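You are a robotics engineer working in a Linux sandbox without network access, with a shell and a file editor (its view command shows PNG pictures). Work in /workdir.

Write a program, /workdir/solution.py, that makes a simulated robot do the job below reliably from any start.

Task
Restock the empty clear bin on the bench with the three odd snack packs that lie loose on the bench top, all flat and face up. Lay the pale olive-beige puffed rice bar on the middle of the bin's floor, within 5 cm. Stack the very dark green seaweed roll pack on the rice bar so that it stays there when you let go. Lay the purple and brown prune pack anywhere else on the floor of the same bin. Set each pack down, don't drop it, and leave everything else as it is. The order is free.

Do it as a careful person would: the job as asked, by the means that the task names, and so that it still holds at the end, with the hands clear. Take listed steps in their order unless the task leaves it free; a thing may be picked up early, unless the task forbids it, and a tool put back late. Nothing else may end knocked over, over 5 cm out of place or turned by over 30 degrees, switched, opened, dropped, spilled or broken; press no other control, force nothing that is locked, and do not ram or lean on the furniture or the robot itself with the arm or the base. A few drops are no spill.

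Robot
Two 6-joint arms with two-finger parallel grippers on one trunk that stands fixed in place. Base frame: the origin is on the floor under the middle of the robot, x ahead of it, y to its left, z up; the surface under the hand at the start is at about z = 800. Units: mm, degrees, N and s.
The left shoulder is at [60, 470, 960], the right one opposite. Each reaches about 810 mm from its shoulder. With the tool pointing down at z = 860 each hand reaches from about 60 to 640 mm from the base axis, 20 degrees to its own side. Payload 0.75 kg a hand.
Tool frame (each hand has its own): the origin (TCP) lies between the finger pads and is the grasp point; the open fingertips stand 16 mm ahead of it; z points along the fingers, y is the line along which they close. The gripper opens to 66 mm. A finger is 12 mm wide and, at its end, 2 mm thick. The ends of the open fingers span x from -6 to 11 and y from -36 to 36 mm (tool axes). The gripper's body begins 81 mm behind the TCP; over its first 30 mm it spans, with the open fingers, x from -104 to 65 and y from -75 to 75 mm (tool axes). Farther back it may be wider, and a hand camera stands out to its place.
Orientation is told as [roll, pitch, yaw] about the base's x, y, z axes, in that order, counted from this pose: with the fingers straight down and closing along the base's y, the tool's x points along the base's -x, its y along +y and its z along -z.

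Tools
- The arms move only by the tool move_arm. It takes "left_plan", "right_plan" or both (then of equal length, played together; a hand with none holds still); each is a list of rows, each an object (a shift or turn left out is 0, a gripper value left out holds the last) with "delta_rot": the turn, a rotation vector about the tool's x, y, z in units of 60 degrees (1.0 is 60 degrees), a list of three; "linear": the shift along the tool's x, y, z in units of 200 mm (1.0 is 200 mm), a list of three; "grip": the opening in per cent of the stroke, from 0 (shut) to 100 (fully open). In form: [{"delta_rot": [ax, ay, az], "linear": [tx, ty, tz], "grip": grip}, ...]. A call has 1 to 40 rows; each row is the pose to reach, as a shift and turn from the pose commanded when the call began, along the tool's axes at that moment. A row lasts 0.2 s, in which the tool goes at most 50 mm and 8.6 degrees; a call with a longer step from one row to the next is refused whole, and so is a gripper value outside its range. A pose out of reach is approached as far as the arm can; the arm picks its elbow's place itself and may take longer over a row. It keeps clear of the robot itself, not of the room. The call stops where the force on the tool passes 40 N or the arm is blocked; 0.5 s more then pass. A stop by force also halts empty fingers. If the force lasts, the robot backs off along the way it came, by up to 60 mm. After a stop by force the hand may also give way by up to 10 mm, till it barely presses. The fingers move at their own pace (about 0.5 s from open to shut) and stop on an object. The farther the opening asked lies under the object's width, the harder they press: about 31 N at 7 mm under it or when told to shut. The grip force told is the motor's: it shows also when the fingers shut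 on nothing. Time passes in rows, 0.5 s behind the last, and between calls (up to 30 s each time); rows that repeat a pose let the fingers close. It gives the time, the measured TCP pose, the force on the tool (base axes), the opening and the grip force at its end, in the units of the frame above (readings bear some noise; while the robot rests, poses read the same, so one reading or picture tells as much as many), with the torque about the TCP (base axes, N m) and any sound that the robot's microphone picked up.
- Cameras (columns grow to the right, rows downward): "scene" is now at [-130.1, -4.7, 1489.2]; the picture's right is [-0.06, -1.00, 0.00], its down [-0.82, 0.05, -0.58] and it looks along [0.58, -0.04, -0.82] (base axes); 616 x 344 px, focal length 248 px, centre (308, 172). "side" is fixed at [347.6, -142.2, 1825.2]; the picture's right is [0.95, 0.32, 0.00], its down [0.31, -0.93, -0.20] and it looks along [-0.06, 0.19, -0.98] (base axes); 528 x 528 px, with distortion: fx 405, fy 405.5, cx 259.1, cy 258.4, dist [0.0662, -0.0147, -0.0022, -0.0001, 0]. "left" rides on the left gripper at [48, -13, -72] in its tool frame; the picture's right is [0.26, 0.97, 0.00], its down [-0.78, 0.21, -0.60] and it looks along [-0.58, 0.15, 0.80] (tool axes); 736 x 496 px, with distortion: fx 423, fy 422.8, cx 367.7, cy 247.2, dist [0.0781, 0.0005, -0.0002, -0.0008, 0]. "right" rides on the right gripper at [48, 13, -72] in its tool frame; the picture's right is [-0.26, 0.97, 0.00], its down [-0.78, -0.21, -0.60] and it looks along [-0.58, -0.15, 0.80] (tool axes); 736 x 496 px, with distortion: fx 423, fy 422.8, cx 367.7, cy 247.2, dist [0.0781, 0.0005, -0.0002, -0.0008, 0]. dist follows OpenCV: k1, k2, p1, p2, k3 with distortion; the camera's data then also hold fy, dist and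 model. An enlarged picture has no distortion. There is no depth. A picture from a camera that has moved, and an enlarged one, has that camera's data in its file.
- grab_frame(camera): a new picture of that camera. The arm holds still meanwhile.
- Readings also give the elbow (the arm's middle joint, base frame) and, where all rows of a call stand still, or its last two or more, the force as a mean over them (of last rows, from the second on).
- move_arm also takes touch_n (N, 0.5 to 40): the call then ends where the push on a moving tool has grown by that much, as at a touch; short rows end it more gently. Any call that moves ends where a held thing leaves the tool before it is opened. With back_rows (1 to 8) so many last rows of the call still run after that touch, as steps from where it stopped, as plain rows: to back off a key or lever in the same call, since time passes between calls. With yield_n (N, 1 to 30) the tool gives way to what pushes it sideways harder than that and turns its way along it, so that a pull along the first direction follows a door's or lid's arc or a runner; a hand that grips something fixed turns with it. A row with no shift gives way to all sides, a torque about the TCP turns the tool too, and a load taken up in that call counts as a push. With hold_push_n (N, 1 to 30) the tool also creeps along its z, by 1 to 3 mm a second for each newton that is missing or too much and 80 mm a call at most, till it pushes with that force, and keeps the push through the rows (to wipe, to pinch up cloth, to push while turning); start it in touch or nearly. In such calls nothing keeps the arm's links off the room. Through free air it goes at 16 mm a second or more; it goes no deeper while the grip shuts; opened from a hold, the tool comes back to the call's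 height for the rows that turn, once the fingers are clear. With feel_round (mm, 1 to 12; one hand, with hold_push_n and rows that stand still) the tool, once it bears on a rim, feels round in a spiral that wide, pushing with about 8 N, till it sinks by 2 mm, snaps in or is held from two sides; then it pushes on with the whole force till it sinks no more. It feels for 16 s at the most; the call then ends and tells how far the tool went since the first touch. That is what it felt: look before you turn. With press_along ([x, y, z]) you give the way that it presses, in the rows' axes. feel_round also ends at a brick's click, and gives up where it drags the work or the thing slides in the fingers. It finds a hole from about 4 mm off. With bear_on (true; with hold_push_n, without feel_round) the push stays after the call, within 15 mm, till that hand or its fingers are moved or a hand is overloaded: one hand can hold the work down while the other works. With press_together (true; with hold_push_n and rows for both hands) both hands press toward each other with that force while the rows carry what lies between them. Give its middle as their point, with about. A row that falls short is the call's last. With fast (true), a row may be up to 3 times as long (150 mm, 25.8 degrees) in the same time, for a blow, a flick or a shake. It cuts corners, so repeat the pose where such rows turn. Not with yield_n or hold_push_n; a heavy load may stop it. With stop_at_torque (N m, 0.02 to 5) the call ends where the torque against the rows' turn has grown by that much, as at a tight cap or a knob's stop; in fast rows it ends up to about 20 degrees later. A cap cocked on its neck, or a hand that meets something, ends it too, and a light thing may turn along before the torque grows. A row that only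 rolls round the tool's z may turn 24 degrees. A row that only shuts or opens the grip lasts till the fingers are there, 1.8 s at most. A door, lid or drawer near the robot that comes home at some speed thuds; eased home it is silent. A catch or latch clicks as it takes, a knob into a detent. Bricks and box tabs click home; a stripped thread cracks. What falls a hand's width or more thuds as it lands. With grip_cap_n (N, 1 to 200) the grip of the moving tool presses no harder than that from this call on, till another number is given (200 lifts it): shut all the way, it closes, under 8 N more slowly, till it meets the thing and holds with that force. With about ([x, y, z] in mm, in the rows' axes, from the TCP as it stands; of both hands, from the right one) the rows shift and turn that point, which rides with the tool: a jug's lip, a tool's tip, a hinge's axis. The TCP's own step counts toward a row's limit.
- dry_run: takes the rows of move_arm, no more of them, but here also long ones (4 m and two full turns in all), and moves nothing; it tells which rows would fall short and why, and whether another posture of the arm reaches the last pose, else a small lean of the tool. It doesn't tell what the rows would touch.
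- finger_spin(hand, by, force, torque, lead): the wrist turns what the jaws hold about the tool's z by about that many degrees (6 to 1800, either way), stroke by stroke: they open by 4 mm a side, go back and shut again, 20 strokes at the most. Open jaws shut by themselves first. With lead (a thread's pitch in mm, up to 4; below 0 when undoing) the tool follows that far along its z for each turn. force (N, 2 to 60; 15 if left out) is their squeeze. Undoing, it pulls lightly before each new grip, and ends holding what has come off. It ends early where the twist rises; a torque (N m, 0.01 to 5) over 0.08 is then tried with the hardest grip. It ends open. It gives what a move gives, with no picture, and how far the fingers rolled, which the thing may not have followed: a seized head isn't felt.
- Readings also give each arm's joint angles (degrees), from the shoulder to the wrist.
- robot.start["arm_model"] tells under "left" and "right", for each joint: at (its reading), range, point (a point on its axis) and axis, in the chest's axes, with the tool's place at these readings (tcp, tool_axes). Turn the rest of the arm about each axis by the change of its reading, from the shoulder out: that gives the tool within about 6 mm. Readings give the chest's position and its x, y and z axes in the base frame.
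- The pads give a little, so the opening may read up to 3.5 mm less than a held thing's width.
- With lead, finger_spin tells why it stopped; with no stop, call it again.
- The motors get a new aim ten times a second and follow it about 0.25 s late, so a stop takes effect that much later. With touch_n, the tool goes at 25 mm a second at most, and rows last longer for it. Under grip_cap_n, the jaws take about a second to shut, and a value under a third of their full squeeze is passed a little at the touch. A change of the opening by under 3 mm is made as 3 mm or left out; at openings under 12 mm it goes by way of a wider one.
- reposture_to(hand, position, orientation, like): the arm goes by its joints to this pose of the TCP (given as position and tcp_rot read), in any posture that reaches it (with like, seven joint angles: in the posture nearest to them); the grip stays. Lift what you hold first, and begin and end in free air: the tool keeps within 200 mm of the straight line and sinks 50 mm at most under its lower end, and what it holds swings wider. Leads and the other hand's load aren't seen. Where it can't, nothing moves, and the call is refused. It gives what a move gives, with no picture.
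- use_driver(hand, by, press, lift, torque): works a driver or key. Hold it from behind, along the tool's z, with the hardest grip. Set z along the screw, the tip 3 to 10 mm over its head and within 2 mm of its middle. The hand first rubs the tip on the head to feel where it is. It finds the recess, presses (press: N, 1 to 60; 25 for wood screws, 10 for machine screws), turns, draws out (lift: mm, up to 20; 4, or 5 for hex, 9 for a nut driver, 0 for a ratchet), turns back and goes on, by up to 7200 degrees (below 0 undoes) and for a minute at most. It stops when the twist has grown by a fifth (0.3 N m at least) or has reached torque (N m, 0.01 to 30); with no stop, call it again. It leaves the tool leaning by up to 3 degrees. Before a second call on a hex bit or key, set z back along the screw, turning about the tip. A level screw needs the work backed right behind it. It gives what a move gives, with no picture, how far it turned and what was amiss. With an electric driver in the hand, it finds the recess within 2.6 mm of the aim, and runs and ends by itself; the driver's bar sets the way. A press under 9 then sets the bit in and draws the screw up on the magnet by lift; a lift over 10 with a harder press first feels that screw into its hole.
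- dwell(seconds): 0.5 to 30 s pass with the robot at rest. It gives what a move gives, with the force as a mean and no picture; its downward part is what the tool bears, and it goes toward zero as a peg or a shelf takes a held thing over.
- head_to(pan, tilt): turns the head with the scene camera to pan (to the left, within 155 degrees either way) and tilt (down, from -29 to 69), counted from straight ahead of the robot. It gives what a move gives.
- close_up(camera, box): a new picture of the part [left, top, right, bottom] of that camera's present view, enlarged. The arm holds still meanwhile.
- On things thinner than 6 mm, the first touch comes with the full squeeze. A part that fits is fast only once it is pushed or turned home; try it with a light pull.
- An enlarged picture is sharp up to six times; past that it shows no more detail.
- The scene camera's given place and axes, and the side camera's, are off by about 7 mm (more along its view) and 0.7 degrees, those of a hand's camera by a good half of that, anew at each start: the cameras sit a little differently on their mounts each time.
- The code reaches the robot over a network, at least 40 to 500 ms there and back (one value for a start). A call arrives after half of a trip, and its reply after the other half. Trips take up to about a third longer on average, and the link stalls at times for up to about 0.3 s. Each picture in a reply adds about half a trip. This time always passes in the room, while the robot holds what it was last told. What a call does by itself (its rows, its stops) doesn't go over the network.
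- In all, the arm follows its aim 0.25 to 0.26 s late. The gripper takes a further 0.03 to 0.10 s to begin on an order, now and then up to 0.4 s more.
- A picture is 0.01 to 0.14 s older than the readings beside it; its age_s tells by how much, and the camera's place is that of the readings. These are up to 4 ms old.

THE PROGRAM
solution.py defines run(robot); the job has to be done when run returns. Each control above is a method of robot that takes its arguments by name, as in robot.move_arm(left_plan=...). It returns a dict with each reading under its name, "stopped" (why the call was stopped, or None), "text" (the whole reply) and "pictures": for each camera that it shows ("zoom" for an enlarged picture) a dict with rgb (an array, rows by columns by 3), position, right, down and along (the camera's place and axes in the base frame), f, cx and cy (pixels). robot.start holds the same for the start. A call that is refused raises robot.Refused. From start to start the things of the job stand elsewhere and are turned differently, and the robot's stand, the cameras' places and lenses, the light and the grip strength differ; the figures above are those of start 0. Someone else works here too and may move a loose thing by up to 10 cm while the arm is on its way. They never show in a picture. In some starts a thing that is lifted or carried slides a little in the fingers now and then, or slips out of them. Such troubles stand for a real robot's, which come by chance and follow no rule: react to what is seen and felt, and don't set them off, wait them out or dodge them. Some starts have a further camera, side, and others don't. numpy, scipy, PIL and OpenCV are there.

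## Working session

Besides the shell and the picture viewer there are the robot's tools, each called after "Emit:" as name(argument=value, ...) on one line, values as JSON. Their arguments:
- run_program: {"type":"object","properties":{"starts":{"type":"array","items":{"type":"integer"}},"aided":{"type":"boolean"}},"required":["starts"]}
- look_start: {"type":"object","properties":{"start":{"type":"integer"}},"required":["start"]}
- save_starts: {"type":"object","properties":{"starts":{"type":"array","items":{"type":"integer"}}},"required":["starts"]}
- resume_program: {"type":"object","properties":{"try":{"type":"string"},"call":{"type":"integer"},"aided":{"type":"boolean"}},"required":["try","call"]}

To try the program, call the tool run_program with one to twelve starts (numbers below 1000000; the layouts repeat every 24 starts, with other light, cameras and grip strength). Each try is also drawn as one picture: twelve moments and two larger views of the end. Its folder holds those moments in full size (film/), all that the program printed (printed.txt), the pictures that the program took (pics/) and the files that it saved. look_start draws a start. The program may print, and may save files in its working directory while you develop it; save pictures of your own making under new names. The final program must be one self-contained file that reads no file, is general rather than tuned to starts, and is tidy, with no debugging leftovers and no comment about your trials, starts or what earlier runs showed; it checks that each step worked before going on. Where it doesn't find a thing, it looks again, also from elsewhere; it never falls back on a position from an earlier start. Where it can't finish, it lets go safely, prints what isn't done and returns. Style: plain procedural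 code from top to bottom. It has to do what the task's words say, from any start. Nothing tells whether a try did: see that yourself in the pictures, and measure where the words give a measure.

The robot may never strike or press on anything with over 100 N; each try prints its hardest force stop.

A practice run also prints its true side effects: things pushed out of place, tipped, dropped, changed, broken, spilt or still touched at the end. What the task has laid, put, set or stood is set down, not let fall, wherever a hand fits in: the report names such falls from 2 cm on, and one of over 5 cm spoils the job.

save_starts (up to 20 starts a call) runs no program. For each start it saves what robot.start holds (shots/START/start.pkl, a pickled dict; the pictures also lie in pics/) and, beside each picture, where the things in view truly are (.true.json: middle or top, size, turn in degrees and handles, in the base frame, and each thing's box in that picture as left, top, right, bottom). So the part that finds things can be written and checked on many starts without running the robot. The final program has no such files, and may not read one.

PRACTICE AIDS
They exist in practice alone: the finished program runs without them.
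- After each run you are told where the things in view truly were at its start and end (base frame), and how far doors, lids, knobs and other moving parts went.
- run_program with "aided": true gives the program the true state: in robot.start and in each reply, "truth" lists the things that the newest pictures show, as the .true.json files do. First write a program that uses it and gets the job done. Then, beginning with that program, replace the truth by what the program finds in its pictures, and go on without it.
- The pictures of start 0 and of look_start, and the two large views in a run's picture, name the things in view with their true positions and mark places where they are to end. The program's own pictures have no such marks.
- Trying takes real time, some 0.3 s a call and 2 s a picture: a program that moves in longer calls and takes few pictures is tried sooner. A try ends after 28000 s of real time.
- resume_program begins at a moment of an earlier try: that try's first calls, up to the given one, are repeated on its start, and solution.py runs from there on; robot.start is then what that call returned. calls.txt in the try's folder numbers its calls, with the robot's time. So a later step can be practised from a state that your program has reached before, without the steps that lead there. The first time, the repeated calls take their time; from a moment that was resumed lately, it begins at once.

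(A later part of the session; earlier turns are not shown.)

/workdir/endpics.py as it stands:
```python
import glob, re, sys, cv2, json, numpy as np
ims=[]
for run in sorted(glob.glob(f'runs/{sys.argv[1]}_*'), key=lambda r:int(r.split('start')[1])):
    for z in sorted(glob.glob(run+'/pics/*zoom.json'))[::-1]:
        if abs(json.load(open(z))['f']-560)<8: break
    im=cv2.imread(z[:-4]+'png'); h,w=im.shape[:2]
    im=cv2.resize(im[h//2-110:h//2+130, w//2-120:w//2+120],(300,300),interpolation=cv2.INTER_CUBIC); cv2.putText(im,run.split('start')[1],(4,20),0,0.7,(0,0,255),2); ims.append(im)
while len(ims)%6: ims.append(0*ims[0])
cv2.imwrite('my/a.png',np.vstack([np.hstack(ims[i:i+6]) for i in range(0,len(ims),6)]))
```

Emit:
run_program(starts=[240,241,242,243,244,245,246,247,248,249,250,251])

```text
start 240: the program ran to its end; ended at 274 s after 181 calls; force stops 0; side effects: none; picture: runs/030_start240/film.png
truly, at the start (base frame, mm): puffed rice bar middle [439.0, 302.0, 814.0], turned -67.0 degrees; egg yolk cake bin top [412.0, 51.0, 804.0], turned -63.0 degrees; seaweed roll pack middle [457.0, -312.0, 811.0], turned -68.0 degrees; prune pack middle [301.0, -298.0, 811.0], turned -107.0 degrees; egg yolk cake bin middle [411.0, 50.0, 862.0], turned -63.0 degrees; bayberry sachet middle [615.0, -187.0, 812.0], turned -86.0 degrees; egg cake pack middle [606.0, -288.0, 819.0], turned -93.0 degrees; returns tray middle [650.0, -245.0, 815.0], turned -90.0 degrees; print key middle [671.0, -61.0, 880.0], slid to -0.0 (shut 0.0, open 2.0); tare key middle [671.0, -19.0, 880.0], slid to -0.0 (shut 0.0, open 2.0); cracker key middle [671.0, 23.0, 880.0], slid to -0.0 (shut 0.0, open 2.0); soda cracker pack middle [695.0, -290.0, 816.0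], turned -88.0 degrees; bayberry key middle [671.0, 65.0, 880.0], slid to -0.0 (shut 0.0, open 2.0); egg cake key middle [671.0, 107.0, 880.0], slid to -0.0 (shut 0.0, open 2.0); paper bag middle [640.0, -500.0, 890.0]; ginger key middle [671.0, 149.0, 880.0], slid to -0.0 (shut 0.0, open 2.0)
truly, at the end (base frame, mm): puffed rice bar middle [421.0, 74.0, 816.0]; egg yolk cake bin top [412.0, 51.0, 804.0], turned -63.0 degrees; seaweed roll pack middle [419.0, 72.0, 836.0]; prune pack middle [352.0, 12.0, 813.0]; bayberry sachet middle [617.0, 449.0, 880.0], turned 61.0 degrees; bayberry sachet middle [639.0, 466.0, 897.0], turned -92.0 degrees; bayberry sachet middle [613.0, 434.0, 846.0], turned -149.0 degrees; bayberry sachet middle [590.0, 338.0, 849.0], turned 173.0 degrees; bayberry sachet middle [620.0, 452.0, 813.0], turned 68.0 degrees; bayberry sachet middle [674.0, 450.0, 905.0], turned -74.0 degrees; bayberry sachet middle [603.0, 333.0, 825.0], turned -91.0 degrees; paper bag middle [640.0, -500.0, 890.0]; bayberry sachet middle [652.0, 345.0, 888.0], turned 150.0 degrees; bayberry sachet middle [637.0, 351.0, 814.0], turned -144.0 degrees; bayberry sachet middle [654.0, 333.0, 848.0], turned 100.0 degrees; bayberry sachet middle [707.0, 467.0, 905.0], turned 88.0 degrees
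truly, parts that move: print key slides from 0 (shut) to 2 (open) mm: -0 at the start, -0 to -0 on the way, -0 at the end; tare key slides from 0 (shut) to 2 (open) mm: -0 at the start, -0 to -0 on the way, -0 at the end; cracker key slides from 0 (shut) to 2 (open) mm: -0 at the start, -0 to -0 on the way, -0 at the end; bayberry key slides from 0 (shut) to 2 (open) mm: -0 at the start, -0 to -0 on the way, -0 at the end; egg cake key slides from 0 (shut) to 2 (open) mm: -0 at the start, -0 to -0 on the way, -0 at the end; ginger key slides from 0 (shut) to 2 (open) mm: -0 at the start, -0 to -0 on the way, -0 at the end; top middle bench drawer slides from 0 (shut) to 400 (open) mm: 0 at the start, 0 to 0 on the way, 0 at the end; wafer key slides from 0 (shut) to 2 (open) mm: -0 at the start, -0 to -0 on the way, -0 at the end
Done: the three packs lie in the bin as asked.

start 241: the program ran to its end; ended at 323 s after 253 calls; force stops 0; side effects: none; picture: runs/030_start241/film.png
truly, at the start (base frame, mm): puffed rice bar middle [409.0, 247.0, 814.0], turned -100.0 degrees; egg yolk cake bin top [400.0, -50.0, 804.0], turned -90.0 degrees; seaweed roll pack middle [436.0, -281.0, 811.0], turned 109.0 degrees; prune pack middle [255.0, -363.0, 811.0], turned 95.0 degrees; egg yolk cake bin middle [398.0, -50.0, 862.0], turned -90.0 degrees; egg cake key middle [621.0, 57.0, 880.0], slid to -0.0 (shut 0.0, open 2.0); ginger key middle [621.0, 99.0, 880.0], slid to -0.0 (shut 0.0, open 2.0); bayberry key middle [621.0, 15.0, 880.0], slid to -0.0 (shut 0.0, open 2.0); wafer key middle [621.0, 141.0, 880.0], slid to -0.0 (shut 0.0, open 2.0); cracker key middle [621.0, -27.0, 880.0], slid to -0.0 (shut 0.0, open 2.0); tare key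 middle [621.0, -69.0, 880.0], slid to -0.0 (shut 0.0, open 2.0); bayberry sachet middle [540.0, 288.0, 849.0], turned 173.0 degrees; print key middle [621.0, -111.0, 880.0], slid to -0.0 (shut 0.0, open 2.0); bayberry sachet middle [553.0, 283.0, 825.0], turned -91.0 degrees; bayberry sachet middle [602.0, 295.0, 888.0], turned 150.0 degrees; bayberry sachet middle [604.0, 283.0, 848.0], turned 100.0 degrees
truly, at the end (base frame, mm): puffed rice bar middle [375.0, -62.0, 816.0]; egg yolk cake bin top [400.0, -50.0, 804.0], turned -90.0 degrees; seaweed roll pack middle [375.0, -64.0, 837.0]; prune pack middle [471.0, -21.0, 813.0]; bayberry sachet middle [567.0, 399.0, 880.0], turned 61.0 degrees; bayberry sachet middle [589.0, 416.0, 897.0], turned -92.0 degrees; bayberry sachet middle [563.0, 384.0, 846.0], turned -149.0 degrees; bayberry sachet middle [624.0, 400.0, 905.0], turned -74.0 degrees; bayberry sachet middle [540.0, 288.0, 849.0], turned 173.0 degrees; bayberry sachet middle [601.0, 401.0, 858.0], turned 82.0 degrees; paper bag middle [590.0, -550.0, 890.0]; egg cake pack middle [556.0, -338.0, 819.0], turned -93.0 degrees; bayberry sachet middle [602.0, 295.0, 888.0], turned 150.0 degrees; bayberry sachet middle [657.0, 417.0, 905.0], turned 88.0 degrees; bayberry sachet middle [553.0, 283.0, 825.0], turned -91.0 degrees; bayberry sachet middle [610.0, 402.0, 824.0], turned -93.0 degrees
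truly, parts that move: egg cake key slides from 0 (shut) to 2 (open) mm: -0 at the start, -0 to -0 on the way, -0 at the end; ginger key slides from 0 (shut) to 2 (open) mm: -0 at the start, -0 to -0 on the way, -0 at the end; bayberry key slides from 0 (shut) to 2 (open) mm: -0 at the start, -0 to -0 on the way, -0 at the end; wafer key slides from 0 (shut) to 2 (open) mm: -0 at the start, -0 to -0 on the way, -0 at the end; cracker key slides from 0 (shut) to 2 (open) mm: -0 at the start, -0 to -0 on the way, -0 at the end; tare key slides from 0 (shut) to 2 (open) mm: -0 at the start, -0 to -0 on the way, -0 at the end; print key slides from 0 (shut) to 2 (open) mm: -0 at the start, -0 to -0 on the way, -0 at the end; top middle bench drawer slides from 0 (shut) to 400 (open) mm: 0 at the start, 0 to 0 on the way, 0 at the end
Done: the three packs lie in the bin as asked.

start 242: the program ran to its end; ended at 343 s after 300 calls; force stops 0; side effects: none; picture: runs/030_start242/film.png
truly, at the start (base frame, mm): puffed rice bar middle [524.0, 249.0, 814.0], turned -77.0 degrees; egg yolk cake bin top [450.0, 50.0, 804.0], turned -90.0 degrees; seaweed roll pack middle [492.0, -226.0, 811.0], turned 73.0 degrees; prune pack middle [311.0, -171.0, 811.0], turned -54.0 degrees; egg yolk cake bin middle [449.0, 50.0, 862.0], turned -90.0 degrees; egg cake pack middle [606.0, -238.0, 819.0], turned -93.0 degrees; bayberry sachet middle [615.0, -137.0, 812.0], turned -86.0 degrees; cracker key middle [671.0, 73.0, 880.0], slid to -0.0 (shut 0.0, open 2.0); bayberry key middle [671.0, 115.0, 880.0], slid to -0.0 (shut 0.0, open 2.0); tare key middle [671.0, 31.0, 880.0], slid to -0.0 (shut 0.0, open 2.0); egg cake key middle [671.0, 157.0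, 880.0], slid to -0.0 (shut 0.0, open 2.0); print key middle [671.0, -11.0, 880.0], slid to -0.0 (shut 0.0, open 2.0); returns tray middle [650.0, -195.0, 815.0], turned -90.0 degrees; ginger key middle [671.0, 199.0, 880.0], slid to -0.0 (shut 0.0, open 2.0); wafer key middle [671.0, 241.0, 880.0], slid to -0.0 (shut 0.0, open 2.0); soda cracker pack middle [695.0, -240.0, 816.0], turned -88.0 degrees
truly, at the end (base frame, mm): puffed rice bar middle [470.0, 57.0, 815.0]; egg yolk cake bin top [450.0, 50.0, 804.0], turned -90.0 degrees; seaweed roll pack middle [474.0, 75.0, 834.0]; prune pack middle [361.0, 37.0, 813.0]; bayberry sachet middle [617.0, 499.0, 880.0], turned 61.0 degrees; bayberry sachet middle [590.0, 388.0, 849.0], turned 173.0 degrees; bayberry sachet middle [639.0, 516.0, 897.0], turned -92.0 degrees; bayberry sachet middle [613.0, 484.0, 846.0], turned -149.0 degrees; bayberry sachet middle [603.0, 383.0, 825.0], turned -91.0 degrees; bayberry sachet middle [652.0, 395.0, 888.0], turned 150.0 degrees; bayberry sachet middle [674.0, 500.0, 905.0], turned -74.0 degrees; paper bag middle [640.0, -450.0, 890.0]; bayberry sachet middle [654.0, 383.0, 848.0], turned 100.0 degrees; bayberry sachet middle [637.0, 401.0, 814.0], turned -144.0 degrees; bayberry sachet middle [694.0, 388.0, 909.0], turned -176.0 degrees; bayberry sachet middle [707.0, 517.0, 905.0], turned 88.0 degrees
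truly, parts that move: cracker key slides from 0 (shut) to 2 (open) mm: -0 at the start, -0 to -0 on the way, -0 at the end; bayberry key slides from 0 (shut) to 2 (open) mm: -0 at the start, -0 to -0 on the way, -0 at the end; tare key slides from 0 (shut) to 2 (open) mm: -0 at the start, -0 to -0 on the way, -0 at the end; egg cake key slides from 0 (shut) to 2 (open) mm: -0 at the start, -0 to -0 on the way, -0 at the end; print key slides from 0 (shut) to 2 (open) mm: -0 at the start, -0 to -0 on the way, -0 at the end; ginger key slides from 0 (shut) to 2 (open) mm: -0 at the start, -0 to -0 on the way, -0 at the end; wafer key slides from 0 (shut) to 2 (open) mm: -0 at the start, -0 to -0 on the way, -0 at the end; top middle bench drawer slides from 0 (shut) to 400 (open) mm: 0 at the start, 0 to 0 on the way, 0 at the end
Done: the three packs lie in the bin as asked.

start 243: the program ran to its end; ended at 234 s after 192 calls; force stops 0; side effects: none; picture: runs/030_start243/film.png
truly, at the start (base frame, mm): puffed rice bar middle [312.0, 306.0, 814.0], turned -128.0 degrees; egg yolk cake bin top [359.0, 62.0, 804.0], turned 91.0 degrees; seaweed roll pack middle [402.0, -272.0, 811.0], turned -68.0 degrees; prune pack middle [303.0, -233.0, 811.0], turned -84.0 degrees; egg yolk cake bin middle [360.0, 62.0, 862.0], turned 91.0 degrees; egg cake key middle [621.0, 107.0, 880.0], slid to -0.0 (shut 0.0, open 2.0); ginger key middle [621.0, 149.0, 880.0], slid to -0.0 (shut 0.0, open 2.0); bayberry key middle [621.0, 65.0, 880.0], slid to -0.0 (shut 0.0, open 2.0); wafer key middle [621.0, 191.0, 880.0], slid to -0.0 (shut 0.0, open 2.0); cracker key middle [621.0, 23.0, 880.0], slid to -0.0 (shut 0.0, open 2.0); tare key middle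 [621.0, -19.0, 880.0], slid to -0.0 (shut 0.0, open 2.0); bayberry sachet middle [540.0, 338.0, 849.0], turned 173.0 degrees; print key middle [621.0, -61.0, 880.0], slid to -0.0 (shut 0.0, open 2.0); bayberry sachet middle [553.0, 333.0, 825.0], turned -91.0 degrees; bayberry sachet middle [602.0, 346.0, 888.0], turned 150.0 degrees; bayberry sachet middle [604.0, 333.0, 848.0], turned 100.0 degrees
truly, at the end (base frame, mm): puffed rice bar middle [330.0, 76.0, 816.0]; egg yolk cake bin top [359.0, 62.0, 804.0], turned 91.0 degrees; seaweed roll pack middle [321.0, 74.0, 836.0]; prune pack middle [431.0, 63.0, 813.0]; bayberry sachet middle [567.0, 449.0, 880.0], turned 61.0 degrees; bayberry sachet middle [589.0, 466.0, 897.0], turned -92.0 degrees; bayberry sachet middle [563.0, 434.0, 846.0], turned -149.0 degrees; bayberry sachet middle [540.0, 338.0, 849.0], turned 173.0 degrees; bayberry sachet middle [624.0, 450.0, 905.0], turned -74.0 degrees; bayberry sachet middle [601.0, 451.0, 858.0], turned 82.0 degrees; bayberry sachet middle [569.0, 452.0, 813.0], turned 68.0 degrees; paper bag middle [590.0, -500.0, 890.0]; bayberry sachet middle [602.0, 346.0, 888.0], turned 150.0 degrees; bayberry sachet middle [553.0, 333.0, 825.0], turned -91.0 degrees; bayberry sachet middle [657.0, 467.0, 905.0], turned 88.0 degrees; bayberry sachet middle [604.0, 333.0, 848.0], turned 100.0 degrees
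truly, parts that move: egg cake key slides from 0 (shut) to 2 (open) mm: -0 at the start, -0 to -0 on the way, -0 at the end; ginger key slides from 0 (shut) to 2 (open) mm: -0 at the start, -0 to -0 on the way, -0 at the end; bayberry key slides from 0 (shut) to 2 (open) mm: -0 at the start, -0 to -0 on the way, -0 at the end; wafer key slides from 0 (shut) to 2 (open) mm: -0 at the start, -0 to -0 on the way, -0 at the end; cracker key slides from 0 (shut) to 2 (open) mm: -0 at the start, -0 to -0 on the way, -0 at the end; tare key slides from 0 (shut) to 2 (open) mm: -0 at the start, -0 to -0 on the way, -0 at the end; print key slides from 0 (shut) to 2 (open) mm: -0 at the start, -0 to -0 on the way, -0 at the end; top middle bench drawer slides from 0 (shut) to 400 (open) mm: 0 at the start, 0 to 0 on the way, 0 at the end
Done: the three packs lie in the bin as asked.

start 244: the program ran to its end; ended at 320 s after 227 calls; force stops 0; side effects: none; picture: runs/030_start244/film.png
truly, at the start (base frame, mm): puffed rice bar middle [265.0, 198.0, 814.0], turned 122.0 degrees; egg yolk cake bin top [369.0, 0.0, 804.0], turned -89.0 degrees; seaweed roll pack middle [426.0, -338.0, 811.0], turned -133.0 degrees; prune pack middle [296.0, -310.0, 811.0], turned -123.0 degrees; egg yolk cake bin middle [368.0, 0.0, 862.0], turned -89.0 degrees; bayberry key middle [621.0, 15.0, 880.0], slid to -0.0 (shut 0.0, open 2.0); egg cake key middle [621.0, 57.0, 880.0], slid to -0.0 (shut 0.0, open 2.0); cracker key middle [621.0, -27.0, 880.0], slid to -0.0 (shut 0.0, open 2.0); ginger key middle [621.0, 99.0, 880.0], slid to -0.0 (shut 0.0, open 2.0); tare key middle [621.0, -69.0, 880.0], slid to -0.0 (shut 0.0, open 2.0); wafer key middle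 [621.0, 141.0, 880.0], slid to -0.0 (shut 0.0, open 2.0); print key middle [621.0, -111.0, 880.0], slid to -0.0 (shut 0.0, open 2.0); bayberry sachet middle [565.0, -237.0, 812.0], turned -86.0 degrees; egg cake pack middle [556.0, -338.0, 819.0], turned -93.0 degrees; bayberry sachet middle [540.0, 288.0, 849.0], turned 173.0 degrees; bayberry sachet middle [553.0, 283.0, 825.0], turned -91.0 degrees
truly, at the end (base frame, mm): puffed rice bar middle [394.0, 15.0, 815.0]; egg yolk cake bin top [369.0, 0.0, 804.0], turned -89.0 degrees; seaweed roll pack middle [395.0, 10.0, 836.0]; prune pack middle [301.0, -25.0, 813.0]; bayberry sachet middle [567.0, 399.0, 880.0], turned 61.0 degrees; bayberry sachet middle [589.0, 416.0, 897.0], turned -92.0 degrees; bayberry sachet middle [563.0, 384.0, 846.0], turned -149.0 degrees; bayberry sachet middle [624.0, 400.0, 905.0], turned -74.0 degrees; bayberry sachet middle [540.0, 288.0, 849.0], turned 173.0 degrees; bayberry sachet middle [601.0, 401.0, 858.0], turned 82.0 degrees; bayberry sachet middle [570.0, 402.0, 813.0], turned 68.0 degrees; paper bag middle [590.0, -550.0, 890.0]; bayberry sachet middle [602.0, 295.0, 888.0], turned 150.0 degrees; egg cake pack middle [556.0, -338.0, 819.0], turned -93.0 degrees; bayberry sachet middle [657.0, 417.0, 905.0], turned 88.0 degrees; bayberry sachet middle [553.0, 283.0, 825.0], turned -91.0 degrees
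truly, parts that move: bayberry key slides from 0 (shut) to 2 (open) mm: -0 at the start, -0 to -0 on the way, -0 at the end; egg cake key slides from 0 (shut) to 2 (open) mm: -0 at the start, -0 to -0 on the way, -0 at the end; cracker key slides from 0 (shut) to 2 (open) mm: -0 at the start, -0 to -0 on the way, -0 at the end; ginger key slides from 0 (shut) to 2 (open) mm: -0 at the start, -0 to -0 on the way, -0 at the end; tare key slides from 0 (shut) to 2 (open) mm: -0 at the start, -0 to -0 on the way, -0 at the end; wafer key slides from 0 (shut) to 2 (open) mm: -0 at the start, -0 to -0 on the way, -0 at the end; print key slides from 0 (shut) to 2 (open) mm: -0 at the start, -0 to -0 on the way, -0 at the end; top middle bench drawer slides from 0 (shut) to 400 (open) mm: 0 at the start, 0 to 0 on the way, 0 at the end
Done: the three packs lie in the bin as asked.

start 245: the program ran to its end; ended at 208 s after 170 calls; force stops 0; side effects: none; picture: runs/030_start245/film.png
truly, at the start (base frame, mm): puffed rice bar middle [356.0, 261.0, 814.0], turned 56.0 degrees; egg yolk cake bin top [374.0, -57.0, 804.0], turned -93.0 degrees; seaweed roll pack middle [380.0, -345.0, 811.0], turned -97.0 degrees; prune pack middle [269.0, -281.0, 811.0], turned 33.0 degrees; egg yolk cake bin middle [373.0, -57.0, 862.0], turned -93.0 degrees; bayberry sachet middle [565.0, -237.0, 812.0], turned -86.0 degrees; egg cake key middle [621.0, 57.0, 880.0], slid to -0.0 (shut 0.0, open 2.0); ginger key middle [621.0, 99.0, 880.0], slid to -0.0 (shut 0.0, open 2.0); egg cake pack middle [556.0, -338.0, 819.0], turned -93.0 degrees; bayberry key middle [621.0, 15.0, 880.0], slid to -0.0 (shut 0.0, open 2.0); wafer key middle [621.0, 141.0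, 880.0], slid to -0.0 (shut 0.0, open 2.0); cracker key middle [621.0, -27.0, 880.0], slid to -0.0 (shut 0.0, open 2.0); bayberry sachet middle [540.0, 288.0, 849.0], turned 173.0 degrees; print key middle [621.0, -111.0, 880.0], slid to -0.0 (shut 0.0, open 2.0); returns tray middle [600.0, -295.0, 815.0], turned -90.0 degrees; tare key middle [621.0, -69.0, 880.0], slid to -0.0 (shut 0.0, open 2.0)
truly, at the end (base frame, mm): puffed rice bar middle [403.0, -43.0, 816.0]; egg yolk cake bin top [374.0, -57.0, 804.0], turned -93.0 degrees; seaweed roll pack middle [406.0, -46.0, 836.0]; prune pack middle [305.0, -48.0, 813.0]; bayberry sachet middle [567.0, 399.0, 880.0], turned 61.0 degrees; bayberry sachet middle [589.0, 416.0, 897.0], turned -92.0 degrees; bayberry sachet middle [563.0, 384.0, 846.0], turned -149.0 degrees; bayberry sachet middle [624.0, 400.0, 905.0], turned -74.0 degrees; bayberry sachet middle [540.0, 288.0, 849.0], turned 173.0 degrees; bayberry sachet middle [601.0, 401.0, 858.0], turned 82.0 degrees; bayberry sachet middle [569.0, 402.0, 813.0], turned 68.0 degrees; paper bag middle [590.0, -550.0, 890.0]; bayberry sachet middle [602.0, 296.0, 888.0], turned 150.0 degrees; bayberry sachet middle [657.0, 417.0, 905.0], turned 88.0 degrees; egg cake pack middle [556.0, -338.0, 819.0], turned -93.0 degrees; bayberry sachet middle [553.0, 283.0, 825.0], turned -91.0 degrees
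truly, parts that move: egg cake key slides from 0 (shut) to 2 (open) mm: -0 at the start, -0 to -0 on the way, -0 at the end; ginger key slides from 0 (shut) to 2 (open) mm: -0 at the start, -0 to -0 on the way, -0 at the end; bayberry key slides from 0 (shut) to 2 (open) mm: -0 at the start, -0 to -0 on the way, -0 at the end; wafer key slides from 0 (shut) to 2 (open) mm: -0 at the start, -0 to -0 on the way, -0 at the end; cracker key slides from 0 (shut) to 2 (open) mm: -0 at the start, -0 to -0 on the way, -0 at the end; print key slides from 0 (shut) to 2 (open) mm: -0 at the start, -0 to -0 on the way, -0 at the end; tare key slides from 0 (shut) to 2 (open) mm: -0 at the start, -0 to -0 on the way, -0 at the end; top middle bench drawer slides from 0 (shut) to 400 (open) mm: 0 at the start, 0 to 0 on the way, 0 at the end
Done: the three packs lie in the bin as asked.

start 246: the program ran to its end; ended at 212 s after 178 calls; force stops 0; side effects: none; picture: runs/030_start246/film.png
truly, at the start (base frame, mm): puffed rice bar middle [450.0, 198.0, 814.0], turned -13.0 degrees; egg yolk cake bin top [400.0, 0.0, 804.0], turned -90.0 degrees; seaweed roll pack middle [424.0, -208.0, 811.0], turned -71.0 degrees; prune pack middle [287.0, -216.0, 811.0], turned 25.0 degrees; egg yolk cake bin middle [398.0, 0.0, 862.0], turned -90.0 degrees; egg cake pack middle [556.0, -288.0, 819.0], turned -93.0 degrees; paper bag middle [590.0, -500.0, 890.0]; egg cake key middle [621.0, 107.0, 880.0], slid to -0.0 (shut 0.0, open 2.0); bayberry key middle [621.0, 65.0, 880.0], slid to -0.0 (shut 0.0, open 2.0); ginger key middle [621.0, 149.0, 880.0], slid to -0.0 (shut 0.0, open 2.0); cracker key middle [621.0, 23.0, 880.0], slid to -0.0 (shut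 0.0, open 2.0); bayberry sachet middle [565.0, -187.0, 812.0], turned -86.0 degrees; returns tray middle [600.0, -245.0, 815.0], turned -90.0 degrees; wafer key middle [621.0, 191.0, 880.0], slid to -0.0 (shut 0.0, open 2.0); tare key middle [621.0, -19.0, 880.0], slid to -0.0 (shut 0.0, open 2.0); soda cracker pack middle [645.0, -290.0, 816.0], turned -88.0 degrees
truly, at the end (base frame, mm): puffed rice bar middle [374.0, -6.0, 816.0]; egg yolk cake bin top [400.0, 0.0, 804.0], turned -90.0 degrees; seaweed roll pack middle [375.0, -12.0, 836.0]; prune pack middle [473.0, 23.0, 813.0]; bayberry sachet middle [567.0, 449.0, 880.0], turned 61.0 degrees; bayberry sachet middle [589.0, 466.0, 897.0], turned -92.0 degrees; bayberry sachet middle [563.0, 434.0, 846.0], turned -149.0 degrees; bayberry sachet middle [540.0, 338.0, 849.0], turned 173.0 degrees; bayberry sachet middle [624.0, 450.0, 905.0], turned -74.0 degrees; bayberry sachet middle [601.0, 451.0, 858.0], turned 82.0 degrees; paper bag middle [590.0, -500.0, 890.0]; bayberry sachet middle [569.0, 452.0, 813.0], turned 68.0 degrees; bayberry sachet middle [602.0, 346.0, 888.0], turned 150.0 degrees; bayberry sachet middle [553.0, 333.0, 825.0], turned -91.0 degrees; bayberry sachet middle [657.0, 467.0, 905.0], turned 88.0 degrees; bayberry sachet middle [604.0, 333.0, 848.0], turned 100.0 degrees
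truly, parts that move: egg cake key slides from 0 (shut) to 2 (open) mm: -0 at the start, -0 to -0 on the way, -0 at the end; bayberry key slides from 0 (shut) to 2 (open) mm: -0 at the start, -0 to -0 on the way, -0 at the end; ginger key slides from 0 (shut) to 2 (open) mm: -0 at the start, -0 to -0 on the way, -0 at the end; cracker key slides from 0 (shut) to 2 (open) mm: -0 at the start, -0 to -0 on the way, -0 at the end; wafer key slides from 0 (shut) to 2 (open) mm: -0 at the start, -0 to -0 on the way, -0 at the end; tare key slides from 0 (shut) to 2 (open) mm: -0 at the start, -0 to -0 on the way, -0 at the end; print key slides from 0 (shut) to 2 (open) mm: -0 at the start, -0 to -0 on the way, -0 at the end; top middle bench drawer slides from 0 (shut) to 400 (open) mm: 0 at the start, 0 to 0 on the way, 0 at the end
Done: the three packs lie in the bin as asked.

start 247: the program ran to its end; ended at 232 s after 206 calls; force stops 0; side effects: none; picture: runs/030_start247/film.png
truly, at the start (base frame, mm): puffed rice bar middle [317.0, 325.0, 814.0], turned -27.0 degrees; egg yolk cake bin top [413.0, 115.0, 804.0], turned -77.0 degrees; seaweed roll pack middle [362.0, -144.0, 811.0], turned 129.0 degrees; prune pack middle [373.0, -266.0, 811.0], turned 14.0 degrees; egg yolk cake bin middle [412.0, 115.0, 862.0], turned -77.0 degrees; egg cake key middle [671.0, 157.0, 880.0], slid to -0.0 (shut 0.0, open 2.0); ginger key middle [671.0, 199.0, 880.0], slid to -0.0 (shut 0.0, open 2.0); bayberry key middle [671.0, 115.0, 880.0], slid to -0.0 (shut 0.0, open 2.0); wafer key middle [671.0, 241.0, 880.0], slid to -0.0 (shut 0.0, open 2.0); cracker key middle [671.0, 73.0, 880.0], slid to -0.0 (shut 0.0, open 2.0); egg cake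 pack middle [606.0, -238.0, 819.0], turned -93.0 degrees; bayberry sachet middle [590.0, 388.0, 849.0], turned 173.0 degrees; tare key middle [671.0, 31.0, 880.0], slid to -0.0 (shut 0.0, open 2.0); bayberry sachet middle [615.0, -137.0, 812.0], turned -86.0 degrees; bayberry sachet middle [603.0, 383.0, 825.0], turned -91.0 degrees; print key middle [671.0, -11.0, 880.0], slid to -0.0 (shut 0.0, open 2.0)
truly, at the end (base frame, mm): puffed rice bar middle [442.0, 111.0, 816.0]; egg yolk cake bin top [413.0, 115.0, 804.0], turned -77.0 degrees; seaweed roll pack middle [433.0, 121.0, 836.0]; prune pack middle [353.0, 103.0, 813.0]; bayberry sachet middle [617.0, 499.0, 880.0], turned 61.0 degrees; bayberry sachet middle [590.0, 388.0, 849.0], turned 173.0 degrees; bayberry sachet middle [639.0, 516.0, 897.0], turned -92.0 degrees; bayberry sachet middle [613.0, 484.0, 846.0], turned -149.0 degrees; bayberry sachet middle [603.0, 383.0, 825.0], turned -91.0 degrees; bayberry sachet middle [652.0, 395.0, 888.0], turned 150.0 degrees; bayberry sachet middle [674.0, 500.0, 905.0], turned -74.0 degrees; bayberry sachet middle [651.0, 501.0, 858.0], turned 82.0 degrees; bayberry sachet middle [620.0, 502.0, 813.0], turned 68.0 degrees; paper bag middle [640.0, -450.0, 890.0]; bayberry sachet middle [654.0, 383.0, 848.0], turned 100.0 degrees; bayberry sachet middle [694.0, 388.0, 909.0], turned -176.0 degrees
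truly, parts that move: egg cake key slides from 0 (shut) to 2 (open) mm: -0 at the start, -0 to -0 on the way, -0 at the end; ginger key slides from 0 (shut) to 2 (open) mm: -0 at the start, -0 to -0 on the way, -0 at the end; bayberry key slides from 0 (shut) to 2 (open) mm: -0 at the start, -0 to -0 on the way, -0 at the end; wafer key slides from 0 (shut) to 2 (open) mm: -0 at the start, -0 to -0 on the way, -0 at the end; cracker key slides from 0 (shut) to 2 (open) mm: -0 at the start, -0 to -0 on the way, -0 at the end; tare key slides from 0 (shut) to 2 (open) mm: -0 at the start, -0 to -0 on the way, -0 at the end; print key slides from 0 (shut) to 2 (open) mm: -0 at the start, -0 to -0 on the way, -0 at the end; top middle bench drawer slides from 0 (shut) to 400 (open) mm: 0 at the start, 0 to 0 on the way, 0 at the end
Done: the three packs lie in the bin as asked.

start 248: the program ran to its end; ended at 289 s after 209 calls; force stops 0; side effects: none; picture: runs/030_start248/film.png
truly, at the start (base frame, mm): puffed rice bar middle [333.0, 173.0, 814.0], turned 165.0 degrees; egg yolk cake bin top [400.0, 0.0, 804.0], turned -90.0 degrees; seaweed roll pack middle [310.0, -184.0, 811.0], turned -65.0 degrees; prune pack middle [326.0, -314.0, 811.0], turned -177.0 degrees; egg yolk cake bin middle [398.0, 0.0, 862.0], turned -90.0 degrees; bayberry key middle [621.0, 65.0, 880.0], slid to -0.0 (shut 0.0, open 2.0); egg cake key middle [621.0, 107.0, 880.0], slid to -0.0 (shut 0.0, open 2.0); cracker key middle [621.0, 23.0, 880.0], slid to -0.0 (shut 0.0, open 2.0); egg cake pack middle [556.0, -288.0, 819.0], turned -93.0 degrees; ginger key middle [621.0, 149.0, 880.0], slid to -0.0 (shut 0.0, open 2.0); bayberry sachet middle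 [565.0, -187.0, 812.0], turned -86.0 degrees; tare key middle [621.0, -19.0, 880.0], slid to -0.0 (shut 0.0, open 2.0); wafer key middle [621.0, 191.0, 880.0], slid to -0.0 (shut 0.0, open 2.0); print key middle [621.0, -61.0, 880.0], slid to -0.0 (shut 0.0, open 2.0); returns tray middle [600.0, -245.0, 815.0], turned -90.0 degrees; bayberry sachet middle [540.0, 338.0, 849.0], turned 173.0 degrees
truly, at the end (base frame, mm): puffed rice bar middle [377.0, -10.0, 816.0]; egg yolk cake bin top [400.0, 0.0, 804.0], turned -90.0 degrees; seaweed roll pack middle [379.0, -9.0, 836.0]; prune pack middle [482.0, 27.0, 813.0]; bayberry sachet middle [567.0, 449.0, 880.0], turned 61.0 degrees; bayberry sachet middle [589.0, 466.0, 897.0], turned -92.0 degrees; bayberry sachet middle [563.0, 434.0, 846.0], turned -149.0 degrees; bayberry sachet middle [540.0, 338.0, 849.0], turned 173.0 degrees; bayberry sachet middle [624.0, 450.0, 905.0], turned -74.0 degrees; bayberry sachet middle [602.0, 346.0, 888.0], turned 150.0 degrees; paper bag middle [590.0, -500.0, 890.0]; bayberry sachet middle [553.0, 333.0, 825.0], turned -91.0 degrees; bayberry sachet middle [657.0, 467.0, 905.0], turned 88.0 degrees; bayberry sachet middle [604.0, 333.0, 848.0], turned 100.0 degrees; bayberry sachet middle [644.0, 338.0, 909.0], turned -176.0 degrees; bayberry sachet middle [650.0, 423.0, 856.0], turned -170.0 degrees
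truly, parts that move: bayberry key slides from 0 (shut) to 2 (open) mm: -0 at the start, -0 to -0 on the way, -0 at the end; egg cake key slides from 0 (shut) to 2 (open) mm: -0 at the start, -0 to -0 on the way, -0 at the end; cracker key slides from 0 (shut) to 2 (open) mm: -0 at the start, -0 to -0 on the way, -0 at the end; ginger key slides from 0 (shut) to 2 (open) mm: -0 at the start, -0 to -0 on the way, -0 at the end; tare key slides from 0 (shut) to 2 (open) mm: -0 at the start, -0 to -0 on the way, -0 at the end; wafer key slides from 0 (shut) to 2 (open) mm: -0 at the start, -0 to -0 on the way, -0 at the end; print key slides from 0 (shut) to 2 (open) mm: -0 at the start, -0 to -0 on the way, -0 at the end; top middle bench drawer slides from 0 (shut) to 400 (open) mm: 0 at the start, 0 to 0 on the way, 0 at the end
Done: the three packs lie in the bin as asked.

start 249: the program ran to its end; ended at 395 s after 247 calls; force stops 0; side effects: none; picture: runs/030_start249/film.png
truly, at the start (base frame, mm): puffed rice bar middle [329.0, 244.0, 814.0], turned -89.0 degrees; egg yolk cake bin top [400.0, 0.0, 804.0], turned -90.0 degrees; seaweed roll pack middle [376.0, -345.0, 811.0], turned -62.0 degrees; prune pack middle [313.0, -185.0, 811.0], turned 45.0 degrees; egg yolk cake bin middle [398.0, 0.0, 862.0], turned -90.0 degrees; bayberry key middle [621.0, 65.0, 880.0], slid to -0.0 (shut 0.0, open 2.0); cracker key middle [621.0, 23.0, 880.0], slid to -0.0 (shut 0.0, open 2.0); egg cake key middle [621.0, 107.0, 880.0], slid to -0.0 (shut 0.0, open 2.0); tare key middle [621.0, -19.0, 880.0], slid to -0.0 (shut 0.0, open 2.0); ginger key middle [621.0, 149.0, 880.0], slid to -0.0 (shut 0.0, open 2.0); print key middle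 [621.0, -61.0, 880.0], slid to -0.0 (shut 0.0, open 2.0); wafer key middle [621.0, 191.0, 880.0], slid to -0.0 (shut 0.0, open 2.0); egg cake pack middle [556.0, -288.0, 819.0], turned -93.0 degrees; bayberry sachet middle [565.0, -187.0, 812.0], turned -86.0 degrees; returns tray middle [600.0, -245.0, 815.0], turned -90.0 degrees; bayberry sachet middle [540.0, 338.0, 849.0], turned 173.0 degrees
truly, at the end (base frame, mm): puffed rice bar middle [379.0, 14.0, 816.0]; egg yolk cake bin top [400.0, 0.0, 804.0], turned -90.0 degrees; seaweed roll pack middle [383.0, 8.0, 836.0]; prune pack middle [480.0, -3.0, 813.0]; bayberry sachet middle [567.0, 449.0, 880.0], turned 61.0 degrees; bayberry sachet middle [589.0, 466.0, 897.0], turned -92.0 degrees; bayberry sachet middle [563.0, 434.0, 846.0], turned -149.0 degrees; bayberry sachet middle [540.0, 338.0, 849.0], turned 173.0 degrees; bayberry sachet middle [624.0, 450.0, 905.0], turned -74.0 degrees; bayberry sachet middle [601.0, 451.0, 858.0], turned 82.0 degrees; bayberry sachet middle [570.0, 452.0, 813.0], turned 68.0 degrees; paper bag middle [590.0, -500.0, 890.0]; bayberry sachet middle [602.0, 345.0, 888.0], turned 150.0 degrees; bayberry sachet middle [553.0, 333.0, 825.0], turned -91.0 degrees; bayberry sachet middle [657.0, 467.0, 905.0], turned 88.0 degrees; bayberry sachet middle [604.0, 333.0, 848.0], turned 100.0 degrees
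truly, parts that move: bayberry key slides from 0 (shut) to 2 (open) mm: -0 at the start, -0 to -0 on the way, -0 at the end; cracker key slides from 0 (shut) to 2 (open) mm: -0 at the start, -0 to -0 on the way, -0 at the end; egg cake key slides from 0 (shut) to 2 (open) mm: -0 at the start, -0 to -0 on the way, -0 at the end; tare key slides from 0 (shut) to 2 (open) mm: -0 at the start, -0 to -0 on the way, -0 at the end; ginger key slides from 0 (shut) to 2 (open) mm: -0 at the start, -0 to -0 on the way, -0 at the end; print key slides from 0 (shut) to 2 (open) mm: -0 at the start, -0 to -0 on the way, -0 at the end; wafer key slides from 0 (shut) to 2 (open) mm: -0 at the start, -0 to -0 on the way, -0 at the end; top middle bench drawer slides from 0 (shut) to 400 (open) mm: 0 at the start, 0 to 0 on the way, 0 at the end
Done: the three packs lie in the bin as asked.

start 250: the program ran to its end; ended at 255 s after 205 calls; force stops 0; side effects: none; picture: runs/030_start250/film.png
truly, at the start (base frame, mm): puffed rice bar middle [265.0, 318.0, 814.0], turned 162.0 degrees; egg yolk cake bin top [392.0, 79.0, 804.0], turned 91.0 degrees; seaweed roll pack middle [346.0, -141.0, 811.0], turned -85.0 degrees; prune pack middle [320.0, -281.0, 811.0], turned -112.0 degrees; egg yolk cake bin middle [393.0, 79.0, 862.0], turned 91.0 degrees; egg cake key middle [621.0, 107.0, 880.0], slid to -0.0 (shut 0.0, open 2.0); ginger key middle [621.0, 149.0, 880.0], slid to -0.0 (shut 0.0, open 2.0); bayberry key middle [621.0, 65.0, 880.0], slid to -0.0 (shut 0.0, open 2.0); wafer key middle [621.0, 191.0, 880.0], slid to -0.0 (shut 0.0, open 2.0); cracker key middle [621.0, 23.0, 880.0], slid to -0.0 (shut 0.0, open 2.0); bayberry sachet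 middle [540.0, 338.0, 849.0], turned 173.0 degrees; tare key middle [621.0, -19.0, 880.0], slid to -0.0 (shut 0.0, open 2.0); bayberry sachet middle [553.0, 333.0, 825.0], turned -91.0 degrees; bayberry sachet middle [565.0, -187.0, 812.0], turned -86.0 degrees; print key middle [621.0, -61.0, 880.0], slid to -0.0 (shut 0.0, open 2.0); egg cake pack middle [556.0, -288.0, 819.0], turned -93.0 degrees
truly, at the end (base frame, mm): puffed rice bar middle [398.0, 94.0, 815.0]; egg yolk cake bin top [382.0, 74.0, 804.0], turned 91.0 degrees; seaweed roll pack middle [403.0, 97.0, 836.0]; prune pack middle [310.0, 84.0, 813.0]; bayberry sachet middle [567.0, 449.0, 880.0], turned 61.0 degrees; bayberry sachet middle [589.0, 466.0, 897.0], turned -92.0 degrees; bayberry sachet middle [563.0, 434.0, 846.0], turned -149.0 degrees; bayberry sachet middle [540.0, 338.0, 849.0], turned 173.0 degrees; bayberry sachet middle [624.0, 450.0, 905.0], turned -74.0 degrees; bayberry sachet middle [601.0, 451.0, 858.0], turned 82.0 degrees; paper bag middle [590.0, -500.0, 890.0]; bayberry sachet middle [569.0, 452.0, 813.0], turned 68.0 degrees; bayberry sachet middle [602.0, 346.0, 888.0], turned 150.0 degrees; bayberry sachet middle [553.0, 333.0, 825.0], turned -91.0 degrees; bayberry sachet middle [657.0, 467.0, 905.0], turned 88.0 degrees; bayberry sachet middle [609.0, 452.0, 824.0], turned -93.0 degrees
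truly, parts that move: egg cake key slides from 0 (shut) to 2 (open) mm: -0 at the start, -0 to -0 on the way, -0 at the end; ginger key slides from 0 (shut) to 2 (open) mm: -0 at the start, -0 to -0 on the way, -0 at the end; bayberry key slides from 0 (shut) to 2 (open) mm: -0 at the start, -0 to -0 on the way, -0 at the end; wafer key slides from 0 (shut) to 2 (open) mm: -0 at the start, -0 to -0 on the way, -0 at the end; cracker key slides from 0 (shut) to 2 (open) mm: -0 at the start, -0 to -0 on the way, -0 at the end; tare key slides from 0 (shut) to 2 (open) mm: -0 at the start, -0 to -0 on the way, -0 at the end; print key slides from 0 (shut) to 2 (open) mm: -0 at the start, -0 to -0 on the way, -0 at the end; top middle bench drawer slides from 0 (shut) to 400 (open) mm: 0 at the start, 0 to 0 on the way, 0 at the end
Done: the three packs lie in the bin as asked.

start 251: the program ran to its end; ended at 209 s after 182 calls; force stops 0; side effects: none; picture: runs/030_start251/film.png
truly, at the start (base frame, mm): puffed rice bar middle [358.0, 243.0, 814.0], turned -100.0 degrees; egg yolk cake bin top [400.0, -50.0, 804.0], turned -90.0 degrees; seaweed roll pack middle [409.0, -308.0, 811.0], turned -57.0 degrees; prune pack middle [279.0, -357.0, 811.0], turned -177.0 degrees; egg yolk cake bin middle [398.0, -50.0, 862.0], turned -90.0 degrees; egg cake pack middle [556.0, -338.0, 819.0], turned -93.0 degrees; paper bag middle [590.0, -550.0, 890.0]; egg cake key middle [621.0, 57.0, 880.0], slid to -0.0 (shut 0.0, open 2.0); bayberry key middle [621.0, 15.0, 880.0], slid to -0.0 (shut 0.0, open 2.0); ginger key middle [621.0, 99.0, 880.0], slid to -0.0 (shut 0.0, open 2.0); cracker key middle [621.0, -27.0, 880.0], slid to -0.0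 (shut 0.0, open 2.0); wafer key middle [621.0, 141.0, 880.0], slid to -0.0 (shut 0.0, open 2.0); returns tray middle [600.0, -295.0, 815.0], turned -90.0 degrees; bayberry sachet middle [565.0, -237.0, 812.0], turned -86.0 degrees; tare key middle [621.0, -69.0, 880.0], slid to -0.0 (shut 0.0, open 2.0); soda cracker pack middle [645.0, -340.0, 816.0], turned -88.0 degrees
truly, at the end (base frame, mm): puffed rice bar middle [374.0, -56.0, 816.0]; egg yolk cake bin top [400.0, -50.0, 804.0], turned -90.0 degrees; seaweed roll pack middle [375.0, -49.0, 836.0]; prune pack middle [481.0, -31.0, 813.0]; bayberry sachet middle [567.0, 399.0, 880.0], turned 61.0 degrees; bayberry sachet middle [589.0, 416.0, 897.0], turned -92.0 degrees; bayberry sachet middle [563.0, 384.0, 846.0], turned -149.0 degrees; bayberry sachet middle [624.0, 400.0, 905.0], turned -74.0 degrees; bayberry sachet middle [540.0, 288.0, 849.0], turned 173.0 degrees; bayberry sachet middle [601.0, 401.0, 858.0], turned 82.0 degrees; bayberry sachet middle [570.0, 402.0, 813.0], turned 68.0 degrees; paper bag middle [590.0, -550.0, 890.0]; bayberry sachet middle [602.0, 295.0, 888.0], turned 150.0 degrees; egg cake pack middle [556.0, -338.0, 819.0], turned -93.0 degrees; bayberry sachet middle [657.0, 417.0, 905.0], turned 88.0 degrees; bayberry sachet middle [553.0, 283.0, 825.0], turned -91.0 degrees
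truly, parts that move: egg cake key slides from 0 (shut) to 2 (open) mm: -0 at the start, -0 to -0 on the way, -0 at the end; bayberry key slides from 0 (shut) to 2 (open) mm: -0 at the start, -0 to -0 on the way, -0 at the end; ginger key slides from 0 (shut) to 2 (open) mm: -0 at the start, -0 to -0 on the way, -0 at the end; cracker key slides from 0 (shut) to 2 (open) mm: -0 at the start, -0 to -0 on the way, -0 at the end; wafer key slides from 0 (shut) to 2 (open) mm: -0 at the start, -0 to -0 on the way, -0 at the end; tare key slides from 0 (shut) to 2 (open) mm: -0 at the start, -0 to -0 on the way, -0 at the end; print key slides from 0 (shut) to 2 (open) mm: -0 at the start, -0 to -0 on the way, -0 at the end; top middle bench drawer slides from 0 (shut) to 400 (open) mm: 0 at the start, 0 to 0 on the way, 0 at the end
Done: the three packs lie in the bin as asked.
```

```bash
cd /workdir && python endpics.py 030 && ls runs/030_start242
```

```text
calls.txt
film
film.png
pics
printed.txt
solution.py
```

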